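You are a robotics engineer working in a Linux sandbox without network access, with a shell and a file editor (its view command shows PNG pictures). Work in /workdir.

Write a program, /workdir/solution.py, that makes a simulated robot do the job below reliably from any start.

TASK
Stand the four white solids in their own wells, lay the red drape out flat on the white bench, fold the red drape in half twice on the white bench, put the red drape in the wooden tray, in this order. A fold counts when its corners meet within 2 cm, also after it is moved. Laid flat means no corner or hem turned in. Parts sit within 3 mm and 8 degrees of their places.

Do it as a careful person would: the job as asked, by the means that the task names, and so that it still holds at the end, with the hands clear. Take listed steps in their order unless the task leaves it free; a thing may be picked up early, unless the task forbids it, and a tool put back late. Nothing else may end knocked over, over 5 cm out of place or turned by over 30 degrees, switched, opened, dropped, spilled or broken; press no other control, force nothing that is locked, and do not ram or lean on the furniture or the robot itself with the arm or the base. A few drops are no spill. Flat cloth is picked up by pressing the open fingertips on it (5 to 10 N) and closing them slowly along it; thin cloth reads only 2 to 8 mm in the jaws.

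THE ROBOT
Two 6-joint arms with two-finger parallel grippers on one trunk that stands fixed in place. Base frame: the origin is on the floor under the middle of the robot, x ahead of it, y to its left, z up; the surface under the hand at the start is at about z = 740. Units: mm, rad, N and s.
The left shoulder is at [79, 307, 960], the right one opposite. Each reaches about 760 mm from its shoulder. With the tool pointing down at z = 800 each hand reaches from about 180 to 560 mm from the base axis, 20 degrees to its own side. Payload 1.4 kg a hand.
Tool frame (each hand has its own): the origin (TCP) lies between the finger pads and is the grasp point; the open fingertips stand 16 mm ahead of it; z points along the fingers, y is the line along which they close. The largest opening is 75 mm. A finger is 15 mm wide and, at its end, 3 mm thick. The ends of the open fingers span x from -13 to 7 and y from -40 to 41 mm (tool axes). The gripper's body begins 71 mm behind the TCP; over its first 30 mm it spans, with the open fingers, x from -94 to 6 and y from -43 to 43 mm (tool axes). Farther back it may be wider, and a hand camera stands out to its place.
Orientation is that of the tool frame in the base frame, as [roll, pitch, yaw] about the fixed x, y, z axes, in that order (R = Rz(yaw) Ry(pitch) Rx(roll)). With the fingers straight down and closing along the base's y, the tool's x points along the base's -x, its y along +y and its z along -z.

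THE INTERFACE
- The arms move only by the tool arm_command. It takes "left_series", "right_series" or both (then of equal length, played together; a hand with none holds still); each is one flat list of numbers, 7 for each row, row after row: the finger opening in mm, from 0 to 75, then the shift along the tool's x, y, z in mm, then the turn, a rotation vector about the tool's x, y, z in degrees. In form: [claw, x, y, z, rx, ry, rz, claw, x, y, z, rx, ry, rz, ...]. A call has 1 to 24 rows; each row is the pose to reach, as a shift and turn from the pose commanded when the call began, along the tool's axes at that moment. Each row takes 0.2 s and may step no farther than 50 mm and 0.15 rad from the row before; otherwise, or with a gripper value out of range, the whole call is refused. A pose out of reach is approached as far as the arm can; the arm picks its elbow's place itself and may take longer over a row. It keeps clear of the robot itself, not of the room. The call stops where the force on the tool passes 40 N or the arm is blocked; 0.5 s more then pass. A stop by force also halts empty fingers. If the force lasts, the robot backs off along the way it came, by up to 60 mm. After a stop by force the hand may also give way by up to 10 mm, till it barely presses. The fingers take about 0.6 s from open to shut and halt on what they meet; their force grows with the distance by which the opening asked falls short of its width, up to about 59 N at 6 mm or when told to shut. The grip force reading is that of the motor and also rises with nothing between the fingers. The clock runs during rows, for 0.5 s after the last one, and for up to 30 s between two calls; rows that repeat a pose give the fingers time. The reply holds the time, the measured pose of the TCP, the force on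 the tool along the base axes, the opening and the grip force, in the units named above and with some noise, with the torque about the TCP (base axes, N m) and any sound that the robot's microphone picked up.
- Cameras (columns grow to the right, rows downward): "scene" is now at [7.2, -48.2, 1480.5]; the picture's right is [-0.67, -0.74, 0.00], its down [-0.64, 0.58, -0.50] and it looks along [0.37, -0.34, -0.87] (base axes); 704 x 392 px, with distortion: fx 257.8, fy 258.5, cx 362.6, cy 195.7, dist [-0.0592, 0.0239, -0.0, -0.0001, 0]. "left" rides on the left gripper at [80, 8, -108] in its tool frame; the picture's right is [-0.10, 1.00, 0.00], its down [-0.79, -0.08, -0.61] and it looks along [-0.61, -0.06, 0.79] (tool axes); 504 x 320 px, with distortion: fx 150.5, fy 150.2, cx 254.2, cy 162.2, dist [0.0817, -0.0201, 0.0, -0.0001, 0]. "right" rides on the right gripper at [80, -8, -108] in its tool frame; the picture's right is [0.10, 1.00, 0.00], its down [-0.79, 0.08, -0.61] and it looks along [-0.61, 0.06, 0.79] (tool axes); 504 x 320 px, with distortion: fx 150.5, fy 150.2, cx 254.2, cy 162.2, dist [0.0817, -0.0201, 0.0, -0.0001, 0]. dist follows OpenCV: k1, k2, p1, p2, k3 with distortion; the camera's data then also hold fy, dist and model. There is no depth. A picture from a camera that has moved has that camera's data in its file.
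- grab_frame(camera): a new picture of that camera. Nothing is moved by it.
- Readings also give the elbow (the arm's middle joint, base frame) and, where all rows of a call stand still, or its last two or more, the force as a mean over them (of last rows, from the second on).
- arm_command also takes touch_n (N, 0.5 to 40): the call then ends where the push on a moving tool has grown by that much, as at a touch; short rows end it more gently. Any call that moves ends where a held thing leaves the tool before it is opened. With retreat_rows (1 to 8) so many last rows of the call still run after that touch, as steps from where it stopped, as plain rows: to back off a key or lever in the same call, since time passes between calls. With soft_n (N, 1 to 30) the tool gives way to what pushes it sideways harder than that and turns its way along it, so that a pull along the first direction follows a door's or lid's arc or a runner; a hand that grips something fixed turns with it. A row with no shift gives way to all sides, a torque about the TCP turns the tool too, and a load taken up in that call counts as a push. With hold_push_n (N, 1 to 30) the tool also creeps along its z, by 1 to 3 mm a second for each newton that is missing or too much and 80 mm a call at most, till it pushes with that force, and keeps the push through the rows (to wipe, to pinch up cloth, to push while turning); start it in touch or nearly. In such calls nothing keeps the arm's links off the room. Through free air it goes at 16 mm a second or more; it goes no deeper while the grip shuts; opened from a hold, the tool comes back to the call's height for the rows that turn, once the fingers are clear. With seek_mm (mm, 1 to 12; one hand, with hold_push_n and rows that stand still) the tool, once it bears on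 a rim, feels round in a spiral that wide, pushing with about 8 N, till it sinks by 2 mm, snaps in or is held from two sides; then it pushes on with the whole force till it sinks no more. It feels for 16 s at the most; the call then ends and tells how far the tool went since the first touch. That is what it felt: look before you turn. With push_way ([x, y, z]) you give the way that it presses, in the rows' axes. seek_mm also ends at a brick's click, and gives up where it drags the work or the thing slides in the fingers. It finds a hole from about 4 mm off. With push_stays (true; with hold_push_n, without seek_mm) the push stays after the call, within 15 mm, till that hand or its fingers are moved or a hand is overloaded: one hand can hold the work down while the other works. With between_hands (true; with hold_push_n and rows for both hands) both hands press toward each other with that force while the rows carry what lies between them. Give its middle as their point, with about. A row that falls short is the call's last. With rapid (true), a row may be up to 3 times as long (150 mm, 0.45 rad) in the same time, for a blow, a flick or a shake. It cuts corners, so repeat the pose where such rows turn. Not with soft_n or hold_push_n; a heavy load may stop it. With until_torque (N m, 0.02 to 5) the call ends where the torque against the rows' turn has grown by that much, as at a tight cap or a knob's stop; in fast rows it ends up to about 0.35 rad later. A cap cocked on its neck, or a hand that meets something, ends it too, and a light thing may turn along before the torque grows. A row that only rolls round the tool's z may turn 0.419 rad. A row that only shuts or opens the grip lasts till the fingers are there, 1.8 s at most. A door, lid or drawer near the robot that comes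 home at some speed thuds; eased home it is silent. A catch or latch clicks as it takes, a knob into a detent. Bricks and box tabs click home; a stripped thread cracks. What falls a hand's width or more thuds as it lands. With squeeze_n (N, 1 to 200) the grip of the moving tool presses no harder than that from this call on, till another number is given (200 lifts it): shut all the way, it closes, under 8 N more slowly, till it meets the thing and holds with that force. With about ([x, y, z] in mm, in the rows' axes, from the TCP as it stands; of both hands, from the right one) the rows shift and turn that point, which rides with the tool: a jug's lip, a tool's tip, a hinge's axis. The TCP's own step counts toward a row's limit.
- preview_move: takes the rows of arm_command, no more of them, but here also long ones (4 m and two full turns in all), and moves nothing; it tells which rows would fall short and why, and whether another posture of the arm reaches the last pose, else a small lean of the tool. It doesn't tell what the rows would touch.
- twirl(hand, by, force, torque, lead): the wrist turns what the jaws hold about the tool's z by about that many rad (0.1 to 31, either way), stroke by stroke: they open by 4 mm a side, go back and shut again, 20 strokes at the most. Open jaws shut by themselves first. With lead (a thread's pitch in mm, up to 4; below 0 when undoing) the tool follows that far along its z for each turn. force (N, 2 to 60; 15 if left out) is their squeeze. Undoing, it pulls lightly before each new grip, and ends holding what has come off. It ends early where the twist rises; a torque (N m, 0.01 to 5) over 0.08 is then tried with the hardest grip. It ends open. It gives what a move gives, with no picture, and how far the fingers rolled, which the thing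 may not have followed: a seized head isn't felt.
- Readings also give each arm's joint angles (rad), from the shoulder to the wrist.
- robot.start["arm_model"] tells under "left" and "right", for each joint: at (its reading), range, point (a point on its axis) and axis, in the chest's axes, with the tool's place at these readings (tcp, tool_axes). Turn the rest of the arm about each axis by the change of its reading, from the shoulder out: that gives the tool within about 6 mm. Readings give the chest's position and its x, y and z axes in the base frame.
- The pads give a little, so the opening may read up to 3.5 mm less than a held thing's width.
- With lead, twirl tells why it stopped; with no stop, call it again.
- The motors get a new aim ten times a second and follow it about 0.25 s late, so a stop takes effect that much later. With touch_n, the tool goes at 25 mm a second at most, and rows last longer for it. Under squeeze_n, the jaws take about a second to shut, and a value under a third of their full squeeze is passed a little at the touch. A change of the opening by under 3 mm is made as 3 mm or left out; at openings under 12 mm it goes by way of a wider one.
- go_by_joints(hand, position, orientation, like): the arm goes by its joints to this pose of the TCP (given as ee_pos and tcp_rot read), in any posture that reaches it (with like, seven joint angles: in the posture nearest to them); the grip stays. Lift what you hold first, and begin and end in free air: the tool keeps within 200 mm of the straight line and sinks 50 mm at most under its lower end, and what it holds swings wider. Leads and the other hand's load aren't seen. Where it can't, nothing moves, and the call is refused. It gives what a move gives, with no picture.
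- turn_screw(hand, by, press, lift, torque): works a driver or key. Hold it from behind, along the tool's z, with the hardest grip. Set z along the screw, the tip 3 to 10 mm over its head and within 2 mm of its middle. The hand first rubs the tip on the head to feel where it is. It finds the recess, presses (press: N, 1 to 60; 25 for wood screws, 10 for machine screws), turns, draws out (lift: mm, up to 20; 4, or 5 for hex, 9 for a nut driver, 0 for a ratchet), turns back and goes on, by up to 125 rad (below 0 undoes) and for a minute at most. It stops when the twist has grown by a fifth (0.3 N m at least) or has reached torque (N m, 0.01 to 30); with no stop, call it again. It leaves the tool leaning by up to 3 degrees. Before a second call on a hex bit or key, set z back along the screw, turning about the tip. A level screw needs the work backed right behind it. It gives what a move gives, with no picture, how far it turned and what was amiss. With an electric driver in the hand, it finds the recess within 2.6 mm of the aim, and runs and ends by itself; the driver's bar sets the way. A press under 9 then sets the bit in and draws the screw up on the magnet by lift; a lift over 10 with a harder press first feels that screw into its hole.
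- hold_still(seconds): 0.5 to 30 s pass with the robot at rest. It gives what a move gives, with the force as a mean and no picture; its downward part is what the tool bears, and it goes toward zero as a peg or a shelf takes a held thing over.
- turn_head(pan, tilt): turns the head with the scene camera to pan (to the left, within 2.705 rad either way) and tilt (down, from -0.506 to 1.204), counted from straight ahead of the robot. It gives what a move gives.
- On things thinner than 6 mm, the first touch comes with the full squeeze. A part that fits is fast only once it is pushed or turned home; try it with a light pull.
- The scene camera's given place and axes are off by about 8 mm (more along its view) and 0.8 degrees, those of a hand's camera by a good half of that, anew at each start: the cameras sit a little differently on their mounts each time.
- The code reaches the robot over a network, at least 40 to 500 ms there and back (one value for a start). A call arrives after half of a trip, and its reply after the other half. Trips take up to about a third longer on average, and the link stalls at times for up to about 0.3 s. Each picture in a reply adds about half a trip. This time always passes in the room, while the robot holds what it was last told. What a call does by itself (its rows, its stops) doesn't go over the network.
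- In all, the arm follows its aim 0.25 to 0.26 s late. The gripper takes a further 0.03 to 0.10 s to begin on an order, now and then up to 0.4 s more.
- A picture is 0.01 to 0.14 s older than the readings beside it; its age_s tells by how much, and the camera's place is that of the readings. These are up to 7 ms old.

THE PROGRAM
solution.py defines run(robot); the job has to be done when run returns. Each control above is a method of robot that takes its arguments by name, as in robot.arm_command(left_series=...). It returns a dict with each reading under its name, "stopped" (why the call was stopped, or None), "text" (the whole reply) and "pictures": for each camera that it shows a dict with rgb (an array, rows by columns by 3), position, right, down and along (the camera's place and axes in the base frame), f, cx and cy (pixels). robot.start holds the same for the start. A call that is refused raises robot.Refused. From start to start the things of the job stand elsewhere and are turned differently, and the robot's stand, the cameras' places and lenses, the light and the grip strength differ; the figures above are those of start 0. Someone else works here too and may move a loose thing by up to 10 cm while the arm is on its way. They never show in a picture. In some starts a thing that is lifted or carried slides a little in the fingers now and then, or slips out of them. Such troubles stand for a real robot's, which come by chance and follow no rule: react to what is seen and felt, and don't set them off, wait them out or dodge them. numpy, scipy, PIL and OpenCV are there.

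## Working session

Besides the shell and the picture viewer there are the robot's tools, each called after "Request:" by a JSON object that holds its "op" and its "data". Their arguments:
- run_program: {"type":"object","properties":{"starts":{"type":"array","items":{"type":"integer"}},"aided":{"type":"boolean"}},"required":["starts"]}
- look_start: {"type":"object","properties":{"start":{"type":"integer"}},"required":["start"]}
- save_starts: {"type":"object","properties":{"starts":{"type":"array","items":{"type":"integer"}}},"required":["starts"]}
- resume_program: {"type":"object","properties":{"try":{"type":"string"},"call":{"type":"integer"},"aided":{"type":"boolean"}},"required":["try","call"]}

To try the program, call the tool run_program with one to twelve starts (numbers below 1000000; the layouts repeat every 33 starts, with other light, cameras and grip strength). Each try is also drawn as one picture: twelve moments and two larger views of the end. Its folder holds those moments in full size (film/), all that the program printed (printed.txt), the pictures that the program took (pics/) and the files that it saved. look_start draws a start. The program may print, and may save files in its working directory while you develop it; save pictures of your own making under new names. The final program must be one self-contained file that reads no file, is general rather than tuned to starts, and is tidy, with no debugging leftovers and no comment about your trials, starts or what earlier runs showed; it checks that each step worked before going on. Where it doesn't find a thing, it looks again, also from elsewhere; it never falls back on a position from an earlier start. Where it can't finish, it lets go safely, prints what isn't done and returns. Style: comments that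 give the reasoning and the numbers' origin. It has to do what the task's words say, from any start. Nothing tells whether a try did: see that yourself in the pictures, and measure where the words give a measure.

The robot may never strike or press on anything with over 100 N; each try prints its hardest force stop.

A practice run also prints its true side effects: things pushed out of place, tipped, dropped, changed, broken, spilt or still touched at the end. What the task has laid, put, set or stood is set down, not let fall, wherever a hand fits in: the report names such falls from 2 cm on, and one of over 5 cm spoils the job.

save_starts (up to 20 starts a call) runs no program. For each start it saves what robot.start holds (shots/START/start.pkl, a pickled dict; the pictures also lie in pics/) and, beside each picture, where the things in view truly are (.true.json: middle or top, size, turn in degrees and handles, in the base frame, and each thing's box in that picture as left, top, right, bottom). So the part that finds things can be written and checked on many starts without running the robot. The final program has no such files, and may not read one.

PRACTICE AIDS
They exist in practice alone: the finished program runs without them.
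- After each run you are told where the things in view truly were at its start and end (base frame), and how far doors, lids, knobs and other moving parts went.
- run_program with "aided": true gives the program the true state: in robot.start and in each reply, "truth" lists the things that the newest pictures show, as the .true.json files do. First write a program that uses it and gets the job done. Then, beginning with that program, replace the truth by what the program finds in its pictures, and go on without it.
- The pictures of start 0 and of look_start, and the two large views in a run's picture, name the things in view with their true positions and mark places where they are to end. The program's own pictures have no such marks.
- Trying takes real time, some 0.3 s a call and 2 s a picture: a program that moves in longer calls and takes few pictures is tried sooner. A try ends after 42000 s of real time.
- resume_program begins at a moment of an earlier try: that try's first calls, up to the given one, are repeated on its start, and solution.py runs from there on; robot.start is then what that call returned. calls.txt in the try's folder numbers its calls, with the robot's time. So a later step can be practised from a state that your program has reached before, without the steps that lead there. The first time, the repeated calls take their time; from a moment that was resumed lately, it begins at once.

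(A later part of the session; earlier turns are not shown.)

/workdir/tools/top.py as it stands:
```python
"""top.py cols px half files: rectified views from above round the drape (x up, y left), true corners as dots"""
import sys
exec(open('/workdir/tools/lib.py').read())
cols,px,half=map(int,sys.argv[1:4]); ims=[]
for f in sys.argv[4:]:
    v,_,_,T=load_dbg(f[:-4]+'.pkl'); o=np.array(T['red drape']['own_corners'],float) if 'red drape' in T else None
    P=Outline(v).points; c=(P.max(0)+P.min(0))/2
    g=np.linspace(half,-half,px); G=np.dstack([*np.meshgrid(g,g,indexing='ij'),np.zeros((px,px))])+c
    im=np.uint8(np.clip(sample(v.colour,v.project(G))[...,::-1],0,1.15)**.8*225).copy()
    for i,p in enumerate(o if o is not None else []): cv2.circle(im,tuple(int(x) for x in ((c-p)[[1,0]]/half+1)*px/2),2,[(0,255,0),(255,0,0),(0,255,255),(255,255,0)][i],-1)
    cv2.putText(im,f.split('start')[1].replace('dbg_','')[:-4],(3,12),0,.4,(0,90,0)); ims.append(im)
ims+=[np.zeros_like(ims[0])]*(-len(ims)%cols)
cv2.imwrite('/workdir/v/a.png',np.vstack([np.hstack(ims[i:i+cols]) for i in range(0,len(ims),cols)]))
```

```bash
cd /workdir; grep -hv "refind\|shut \|lack 0.0" runs/076_start102/log.txt | cut -c1-200; python3 tools/top.py 4 380 240 $(ls runs/076_start102/dbg_*_{folded,turned,stow}.pkl | sort)
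```

```text
VARIANT run="073_start102",call=337,do="12t"
   quad [421.4 101.3] len [392.7 388.5 387.9 375.6] blunt [6.4 3.9 1.3 4.4] waves [ 3.2  3.2 10.1  5.9] area 0.961
   FRAME corners [-188.  193.    1.] [191. 192.   4.] [ 192. -188.    1.] [-194. -199.    1.] tips
   agreement 1.00 left [458.9 276.6] [-90.   0.] 0.41
   agreement 1.00 right [461.9 -73.4] [90.  0.] 0.42
   pressed left [-4.2  0.8  0.4] [-3.1  0.4 12.9]
   pressed right [-1.  -3.2  0.7] [-0.4 -0.1 12.7]
   widths [2, 2] call 349
   FRAME corners [-163.  190.    1.] [164. 192.   6.] [ 157. -193.    1.] [-158. -204.    1.] tips [  6. 176.  18.] [   4. -180.   16.]
   stretch 398 364
   FRAME corners [117. 179.  14.] [133. 177.  32.] [ 125. -188.   37.] [ 122. -200.   31.] tips [113. 179. 193.] [ 116. -185.  196.]
   quad [416.2  68.3] len [191.9 398.2 186.4 397.5] blunt [7.5 2.4 1.8 1.2] waves [3.3 8.7 1.5 2.7] area 0.489
DRAPE folded [[519, 255, 743], [503, 263, 745], [501, -114, 742], [502, -135, 741]] open 0.5 top 755.0 call 362 real 149
   FRAME corners [ 99. 185.   3.] [ 83. 193.   5.] [  81. -184.    2.] [  82. -205.    1.] tips
GAPS1 [-16.   8.   2.] [-1. 21.  1.] worst 21
   quad [416.2  68.2] len [192.  398.5 186.1 397.7] blunt [7.4 2.7 2.1 1.3] waves [3.2 8.7 1.1 2.6] area 0.490
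   turned [420.  108.2] 15 0.0
   agreement 1.00 left [421.9 193. ] [-0.  0.] 0.44
   agreement 1.00 right [410.5 -56.7] [45.  0.] 0.44
   slid (array([-1.9,  2.1, -0.4]), array([1.3, 0.9, 0.9])) (array([ 3. , -5.1,  0.8]), array([-4. , -7.2,  5. ]))
   quad [421.3 108.1] len [401.7 193.1 404.  197.1] blunt [ 0.2  4.8  1.2 11.1] waves [2.2 2.  2.4 4.7] area 0.499
DRAPE turned [[637, 72, 743], [639, 90, 745], [279, -37, 742], [260, -46, 741]] open 0.51 top 755.0 call 378 real 206
GAPS1 [-17.   7.   2.] [-4. 21.  1.] worst 21
   FRAME corners [ 193. -103.    3.] [201. -87.   5.] [-181.  -92.    2.] [-202.  -95.    1.] tips [-316.  501.  224.] [-627. -415.  225.]
   agreement 1.00 left [432.3 197.8] [-71.   5.] 0.42
   agreement 1.00 right [484.3  43.2] [109.  25.] 0.36
   pressed left [-4.2 -0.5  0.7] [-0.6 -0.4 11.3]
   pressed right [ 1.2 -2.7  1.2] [ 3.   1.7 13.2]
   widths [2.4, 2.6] call 389
   FRAME corners [ 161. -100.    2.] [173. -80.   6.] [-156.  -81.    2.] [-176.  -82.    1.] tips [ 3. 78. 17.] [  3. -84.  17.]
   stretch 187 173
   FRAME corners [128. -92.  25.] [129. -88.  35.] [104. -81.  29.] [104. -83.  13.] tips [111.  83. 194.] [114. -90. 198.]
   quad [469.9 126.4] len [186.8 194.4 197.4 207.4] blunt [11.1  9.7  4.  13.8] waves [8.9 4.1 2.1 5.2] area 0.250
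DRAPE folded [[578, 50, 743], [583, 66, 749], [564, 67, 741], [587, 71, 741]] open 0.26 top 767.0 call 401 real 350
   FRAME corners [ 86. -97.   3.] [ 95. -82.   9.] [ 77. -77.   1.] [100. -79.   1.] tips
GAPS2 [-23.   2.   0.] [-14. -18.   2.] [-5. -4.  8.] worst 23 xy 23
   quad [469.9 126.3] len [197.8 207.4 188.  193.9] blunt [ 4.3 14.  12.   9.8] waves [2.  5.8 8.7 3.8] area 0.250
DRAPE stow [[578, 50, 743], [583, 66, 749], [564, 67, 741], [587, 71, 741]] open 0.26 top 767.0 call 402 real 351
GAPS3 [-23.   2.   0.] [-14. -18.   2.] [-5. -4.  8.] worst 23 xy 23
   beyond 560
   agreement 0.97 right [487.7  62.4] [15. 25.] 0.38
   pressed right [ 0.4 -2.1  1.9] [ 2.2  1.2 13.4]
   widths [2.6] call 413
GAPS3 [-23.   2.   0.] [-10.  -3.   8.] [-26. -16.  14.] worst 33 xy 30
   stow 0.15 right turn -17 by spine -0.0
GAPS3 [ 51. 200.   3.] [19. 10.  4.] [ 64. 206.  16.] worst 216 xy 215
   quad [ 392.8 -260.7] len [121.8 224.8 186.3 312.8] blunt [0.9 8.9 1.8 4.4] waves [ 4.4 29.6  3.1 81.8] area 0.314
DRAPE stow [[414, -394, 749], [433, -386, 751], [471, -197, 749], [485, -192, 763]] open 0.32 top 777.0 call 423 real 456
GAPS3 [ 49. 199.   0.] [19.  9.  2.] [ 63. 205.  14.] worst 215 xy 214
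   beyond 220
   agreement 1.00 right [ 357.3 -235.1] [87.  0.] 0.71
   pressed right [-5.5 -1.6  5.9] [-1.5 -0.6 19.9]
   widths [1.9] call 434
GAPS3 [ -42. -194.    3.] [15. 13.  4.] [ -23. -179.    6.] worst 214 xy 214
   stow -0.47 right turn 1 by spine 1.0
GAPS3 [ -34. -156.    1.] [ -49. -132.    1.] [16. 12.  4.] worst 175 xy 175
   quad [ 345.9 -235.7] len [150.5 279.3 190.8 215.1] blunt [ 4.5 13.1  5.1  6.3] waves [ 4.2 56.9  4.  18.7] area 0.294
DRAPE stow [[432, -352, 747], [421, -330, 747], [469, -197, 746], [485, -185, 750]] open 0.31 top 789.0 call 444 real 564
GAPS3 [ -34. -156.    1.] [ -46. -134.    1.] [16. 12.  4.] worst 175 xy 175
   beyond 217
   agreement 1.00 right [ 311.  -322.7] [-58.   0.] 0.42
   pressed right [-5.   1.4  5.4] [-2.5 -2.4 19.5]
   widths [2.6] call 454
GAPS3 [ -29. -157.    1.] [ -38. -146.    2.] [13. 16.  3.] worst 178 xy 178
   stow 0.25 right turn -34 by spine 0.8
GAPS3 [ -8. -20.   0.] [  -2. -189.    1.] [ -12. -185.    3.] worst 189 xy 189
   quad [ 368.9 -269.3] len [106.8 203.7 189.1 296.9] blunt [6.  7.1 6.1 2.7] waves [ 7.  32.4 12.4 75.2] area 0.284
DRAPE stow [[379, -379, 747], [373, -370, 748], [467, -238, 746], [484, -226, 746]] open 0.29 top 797.0 call 461 real 659
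GAPS3 [ -7. -20.   0.] [   2. -186.    1.] [  -8. -182.    2.] worst 186 xy 186
   beyond 208
   agreement 1.00 right [ 341.7 -242.1] [72.  0.] 0.72
   pressed right [-5.4 -2.2  6.1] [-0.8  0.7 20.3]
   widths [2.2] call 472
GAPS3 [ -8. -20.   0.] [   9. -182.    1.] [  -1. -174.    3.] worst 182 xy 182
   stow -0.24 right turn 16 by spine 1.0
GAPS3 [-14. -16.   0.] [ -78. -146.    1.] [ -45. -157.   17.] worst 166 xy 166
Traceback (most recent call last):
  File "solution.py", line 2708, in run
    try: main(Spy(robot))
         ~~~~^^^^^^^^^^^^
  File "solution.py", line 2757, in main
    if "t" in v["do"]: job.persist(Stowing(job.hands, spine).run)
                       ~~~~~~~~~~~^^^^^^^^^^^^^^^^^^^^^^^^^^^^^^^
  File "solution.py", line 2632, in persist
    return step()
  File "solution.py", line 2614, in run
    raise Failed("the drape would not lie within the tray")
<run_path>.Failed: the drape would not lie within the tray

real 784
```

```bash
cd /workdir && wc -l src/*
```

```text
    79 src/00_head.py
   124 src/10_kin.py
   308 src/20_motion.py
   150 src/30_view.py
   189 src/35_body.py
   117 src/40_calib.py
   164 src/45_find_solids.py
   288 src/50_cell.py
   307 src/60_solids.py
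    86 src/65_room.py
   143 src/70_see_drape.py
   328 src/75_hands.py
   135 src/80_spread.py
   106 src/85_fold.py
    62 src/88_stow.py
    53 src/90_job.py
    74 src/x_dev.py
     6 src/x_full.py
    12 src/x_job.py
    12 src/x_run.py
  2743 total
```

```bash
cd /workdir && cat src/85_fold.py src/88_stow.py src/90_job.py
```

```text
# --------------------------------------------------------- folding the drape

HALF = DRAPE / 2
FOLD_HANG = HALF - 35  # how much of each half hangs from a pleat in the middle
LOWER_HALF_LAGS = 6.0  # the half that lands first keeps about so much slack
FOLD_TILT = np.radians(45)
STRIP = Prism("drape", 4, HALF, 0.1, length=DRAPE)
TURNED_STRIP = Prism("drape", 4, DRAPE, 0.1, length=HALF)
PACKET = Prism("drape", 4, HALF, 0.1)


class MiddlePleat(Pleat):
    """A pleat that both fingers gather alike, so that its ridge forms midway."""

    drift = 0.0


def middle_pleats(left, right):
    """Pleats at both ends of the line on which the drape is to be folded."""
    along = unit(right - left)
    away = np.cross(UP, along)
    return [MiddlePleat(end + Pleat.margin * way + (Pleat.span + LOWER_HALF_LAGS) / 2 * away, away)
            for end, way in ((left, along), (right, -along))]


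def side_middles(sheet):
    return sheet.p + np.outer((1, -1), sheet.depths[0] * sheet.R[:, 1])


class Folding:
    """The third step: two folds.

    Each time, both hands pleat the middle line and lift it. The halves fall together by their
    weight, and are drawn onto the bench as one. The corners are never touched, so they stay flat.
    """

    def __init__(self, hands, site):
        self.cell, self.hands, self.site = hands.cell, hands, site

    def quad(self, yaw):
        return Quad(Outline(self.cell.glance()), yaw)

    def crowding(self, sheet):
        """A cost for the room that a sheet lacks."""
        cell = self.cell
        lacks = [ROOM - room_round(sheet, [cell.holder, cell.tray]), ROOM / 2 - room_round(sheet, [cell.board]),
                 ROOM - cell.edge_gap(sheet.place(sheet.corners)).min(), 205 - sheet.place(sheet.corners)[:, 0].min()]
        return np.square(np.maximum(lacks, 0) / 8).sum()

    def halve(self, quad, goal):
        """Fold the near half of a quad under the far one; goal's x axis points from the fold to the free edge."""
        cell, hands = self.cell, self.hands
        grips = hands.pair(*zip(middle_pleats(*quad.middles[::2])))
        if not grips:
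            raise Failed("the middle of the drape is out of reach")
        f = goal.at(at_height(quad.p, BENCH_Z), rz(heading(grips[0].pinch.way))); inframe(cell, f)  # dev
        hands.take(grips, quad.outline)
        show(cell.look(), [], "got"); inframe(cell, f)  # dev
        span = norm(fingertips(cell.left.goal) - fingertips(cell.right.goal))
        hands.carry({arm: [fingertips(arm.goal) + 120 * UP] for arm in cell.arms}, step=16, rest=0)
        hands.carry(hands.abreast(goal, span, (115, FOLD_HANG + 35)), rz(goal.yaw - heading(grips[0].pinch.way)), step=20)
        span = hands.stretch(span + 30)
        cell.stay(cell.arms, 3)
        show(cell.look(), [], "hang"); inframe(cell, goal)  # dev
        hands.carry(hands.abreast(goal, span, (78, FOLD_HANG - 10), (-40, 45), (-70, 20)),
                    turn_matrix(-FOLD_TILT * goal.R[:, 1]), step=16)
        hands.release(-goal.R[:, 0], 24, np.outer((-20, -45), goal.R[:, 0]) + 12 * UP)
        quad = self.quad(goal.yaw)
        show(quad.outline.view, [], "folded"); drape("folded"); inframe(cell, goal); gaps(1 + int(span < HALF), goal.R); keep(cell, site=(self.site.p, self.site.R), yaw=goal.yaw)  # dev
        return quad

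    def first(self):
        strips = [STRIP.at([x, self.site.p[1] + y, BENCH_Z], self.site.R)
                  for x, y in itertools.product(range(410, 451, 10), range(-100, 101, 10))]
        self.halve(self.quad(self.site.yaw), min(strips, key=lambda strip: (
            self.crowding(strip) + (strip.p[1] / 200) ** 2 + (strip.p[0] - 420) ** 2 / 900)))

    def turned_places(self, quad):
        """Where both hands get at the middle of the once folded drape side by side, the best first."""
        def cost(sheet):
            halfway = sheet.at((sheet.p + quad.p) / 2, rz((sheet.yaw + heading(quad.out[0])) / 2))
            return (self.crowding(sheet) + self.crowding(halfway) + (norm(sheet.p - quad.p) / 80) ** 2
                    + ((sheet.yaw - 0.55) / 0.25) ** 2)

        places = [TURNED_STRIP.at([x, quad.p[1] + y, BENCH_Z], rz(np.radians(yaw))) for x, y, yaw in itertools.product(
            range(380, 461, 20), range(-120, 121, 20), range(0, 46, 5))]
        for sheet in sorted(places, key=cost)[:60]:
            # It comes to lie a little off its aim.
            if all(self.hands.pair(*zip(middle_pleats(*side_middles(sheet.at(sheet.p + shift, rz(sheet.yaw + 0.1))))))
                   for shift in ([12, -12, 0], [12, 12, 0])):
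                yield sheet

    def second(self):
        quad = self.quad(self.site.yaw)
        goal = next(self.turned_places(quad), None)
        if not goal:
            raise Failed("there is no room for the second fold")
        print("   turned", goal.p[:2], round(np.degrees(goal.yaw)), "%.1f" % self.crowding(goal))  # dev
        self.hands.slide(quad, goal)
        quad = self.quad(goal.yaw)
        show(quad.outline.view, [], "turned"); drape("turned"); gaps(1, goal.R @ rz(-np.pi / 2)); keep(self.cell, site=(self.site.p, self.site.R), yaw=goal.yaw)  # dev
        return self.finish(quad, goal.yaw)

    def finish(self, quad, yaw):
        self.halve(quad, PACKET.at(at_height(quad.p + 50 * level(yaw), BENCH_Z), rz(yaw)))
        return -level(yaw)
# --------------------------------------------------------- stowing the drape

EDGE_BITE = 34.0  # from the packet's edge to the inner finger
OVER_RIM = 65.0  # held so high, the drooping ends of the packet's edge clear the tray's 28 mm rim


class Stowing:
    """The last step: the packet is drawn over the tray's rim by a folded edge; hung up, it would collapse."""

    def __init__(self, hands, spine):
        self.cell, self.hands, self.spine = hands.cell, hands, spine

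    def way(self, grip, tray):
        """The best way for a grip into the tray: its cost, the fingertips' points and the turn."""
        ways, start, out = [], grip.pinch.inner, -grip.pinch.way
        for axis in (level(tray.yaw + k * np.pi / 2) for k in range(4)):
            end, turn = at_height(tray.p + 72 * axis, BENCH_Z), wrap(heading(axis) - heading(out))
            # The packet trails the hand, so the way bends early and ends along the tray's axis.
            bend = end - 0.55 * norm(end - start) * axis
            points = [(1 - t) ** 2 * start + 2 * t * (1 - t) * bend + t ** 2 * end for t in np.linspace(0, 1, 13)]
            strain = max(0.15 - grip.arm.leeway(points[i] + 30 * UP, rz(turn * i / 12) @ tool_turn(grip.yaw, lean))
                         for i, lean in ((9, 0.0), (12, 0.0)))
            ways.append((abs(turn) + norm(bend - start) / 100 - 0.0045 * norm(end - start) + 10 * max(0, strain),
                         points, turn))
        return min(ways, key=first)

    def run(self):
        cell, hands = self.cell, self.hands
        for _ in range(4):
            view = cell.glance()
            quad = Quad(Outline(view), heading(self.spine))
            beyond = abs((quad.corners - cell.tray.p) @ cell.tray.R)[:, :2].max()
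            show(view, [cell.tray], "stow"); drape("stow"); gaps(3, rz(heading(-self.spine))); print("   beyond %.0f" % beyond); keep(cell)  # dev
            if beyond < 132:
                return
            grips = [grip for side in range(4) for arm in cell.arms for grip in hands.grips(
                arm, [Pinch(quad.middles[side] - EDGE_BITE * quad.out[side], -quad.out[side], 0.3 * (side == 3))])[:1]]

            def best(tray):
                return min(((self.way(grip, tray)[0] - grip.merit, grip) for grip in grips), key=first)

            def suits(tray):
                return sample(view.open, view.project(tray.place(0.9 * tray.corners))).all() and best(tray)[0] < 0.8

            goal = grips and nearest_place(cell, cell.tray, 330, suits)
            if not goal:
                raise Failed("no hand can draw the drape into the tray")
            if goal is not cell.tray and beyond > 200:
                cell.shift(cell.tray, goal)
            cost, grip = best(cell.tray)
            hands.take([grip], quad.outline)
            cell.refind(cell.tray, cell.look())
            gaps(3, rz(heading(-self.spine)))  # dev
            _, points, turn = self.way(grip, cell.tray)
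            print("   stow %.2f" % cost, grip.arm.hand, "turn %.0f" % np.degrees(turn), "by spine %.1f" % (-grip.pinch.way @ self.spine))  # dev
            heights = [min(OVER_RIM, 18 + norm(p - points[-1])) for p in points]
            hands.carry({grip.arm: [p + z * UP for p, z in zip(points, heights)]}, rz(turn), step=14)
            cell.settle([grip.arm])
            cell.look(); gaps(3, rz(turn + heading(-self.spine)))  # dev
            hands.release(-rz(turn) @ grip.pinch.way, 42)
            self.spine = rz(turn) @ self.spine
        raise Failed("the drape would not lie within the tray")
# -------------------------------------------------------------------- the job

class Job:
    """The steps in their order, each begun again when it goes wrong."""

    def __init__(self, robot):
        self.cell = Cell(robot)
        self.hands = Hands(self.cell)
        self.spreading = Spreading(self.hands)
        self.done = 0

    def persist(self, step):
        """Run a step, and again as long as it fails before it has disturbed the drape."""
        for _ in range(3):
            try:
                return step()
            except Moved as trouble:
                print(f"Looking again: {trouble}.")
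                self.hands.give_up(self.spreading.site)
        raise Failed("the drape could not be gripped")

    def drape(self):
        for _ in range(2):
            self.done = 1
            self.spreading.run()
            try:
                self.done, folding = 2, Folding(self.hands, self.spreading.site)
                self.persist(folding.first)
                stowing = Stowing(self.hands, self.persist(folding.second))
                self.done = 3
                self.persist(stowing.run)
                self.done = 4
                return
            except Failed as trouble:
                print(f"Laying the drape out again: {trouble}.")
                self.hands.give_up(self.spreading.site)
        raise Failed("the drape did not come out right in any attempt")

    def tidy(self):
        """Slide the tray and the holder back to where they stood."""
        cell = self.cell
        for thing in (cell.tray, cell.holder):
            if thing.name in cell.homes:
                cell.glance()
                if norm(thing.p - cell.homes[thing.name].p) > 30:
                    cell.shift(thing, cell.homes[thing.name])

    def run(self):
        self.cell.survey()
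        Seating(self.cell).run()
        print("SEATED call", SPY[0].calls, "real %.0f" % (time.time() - T0)); keep(self.cell)  # dev
        self.drape()
        self.tidy()
```

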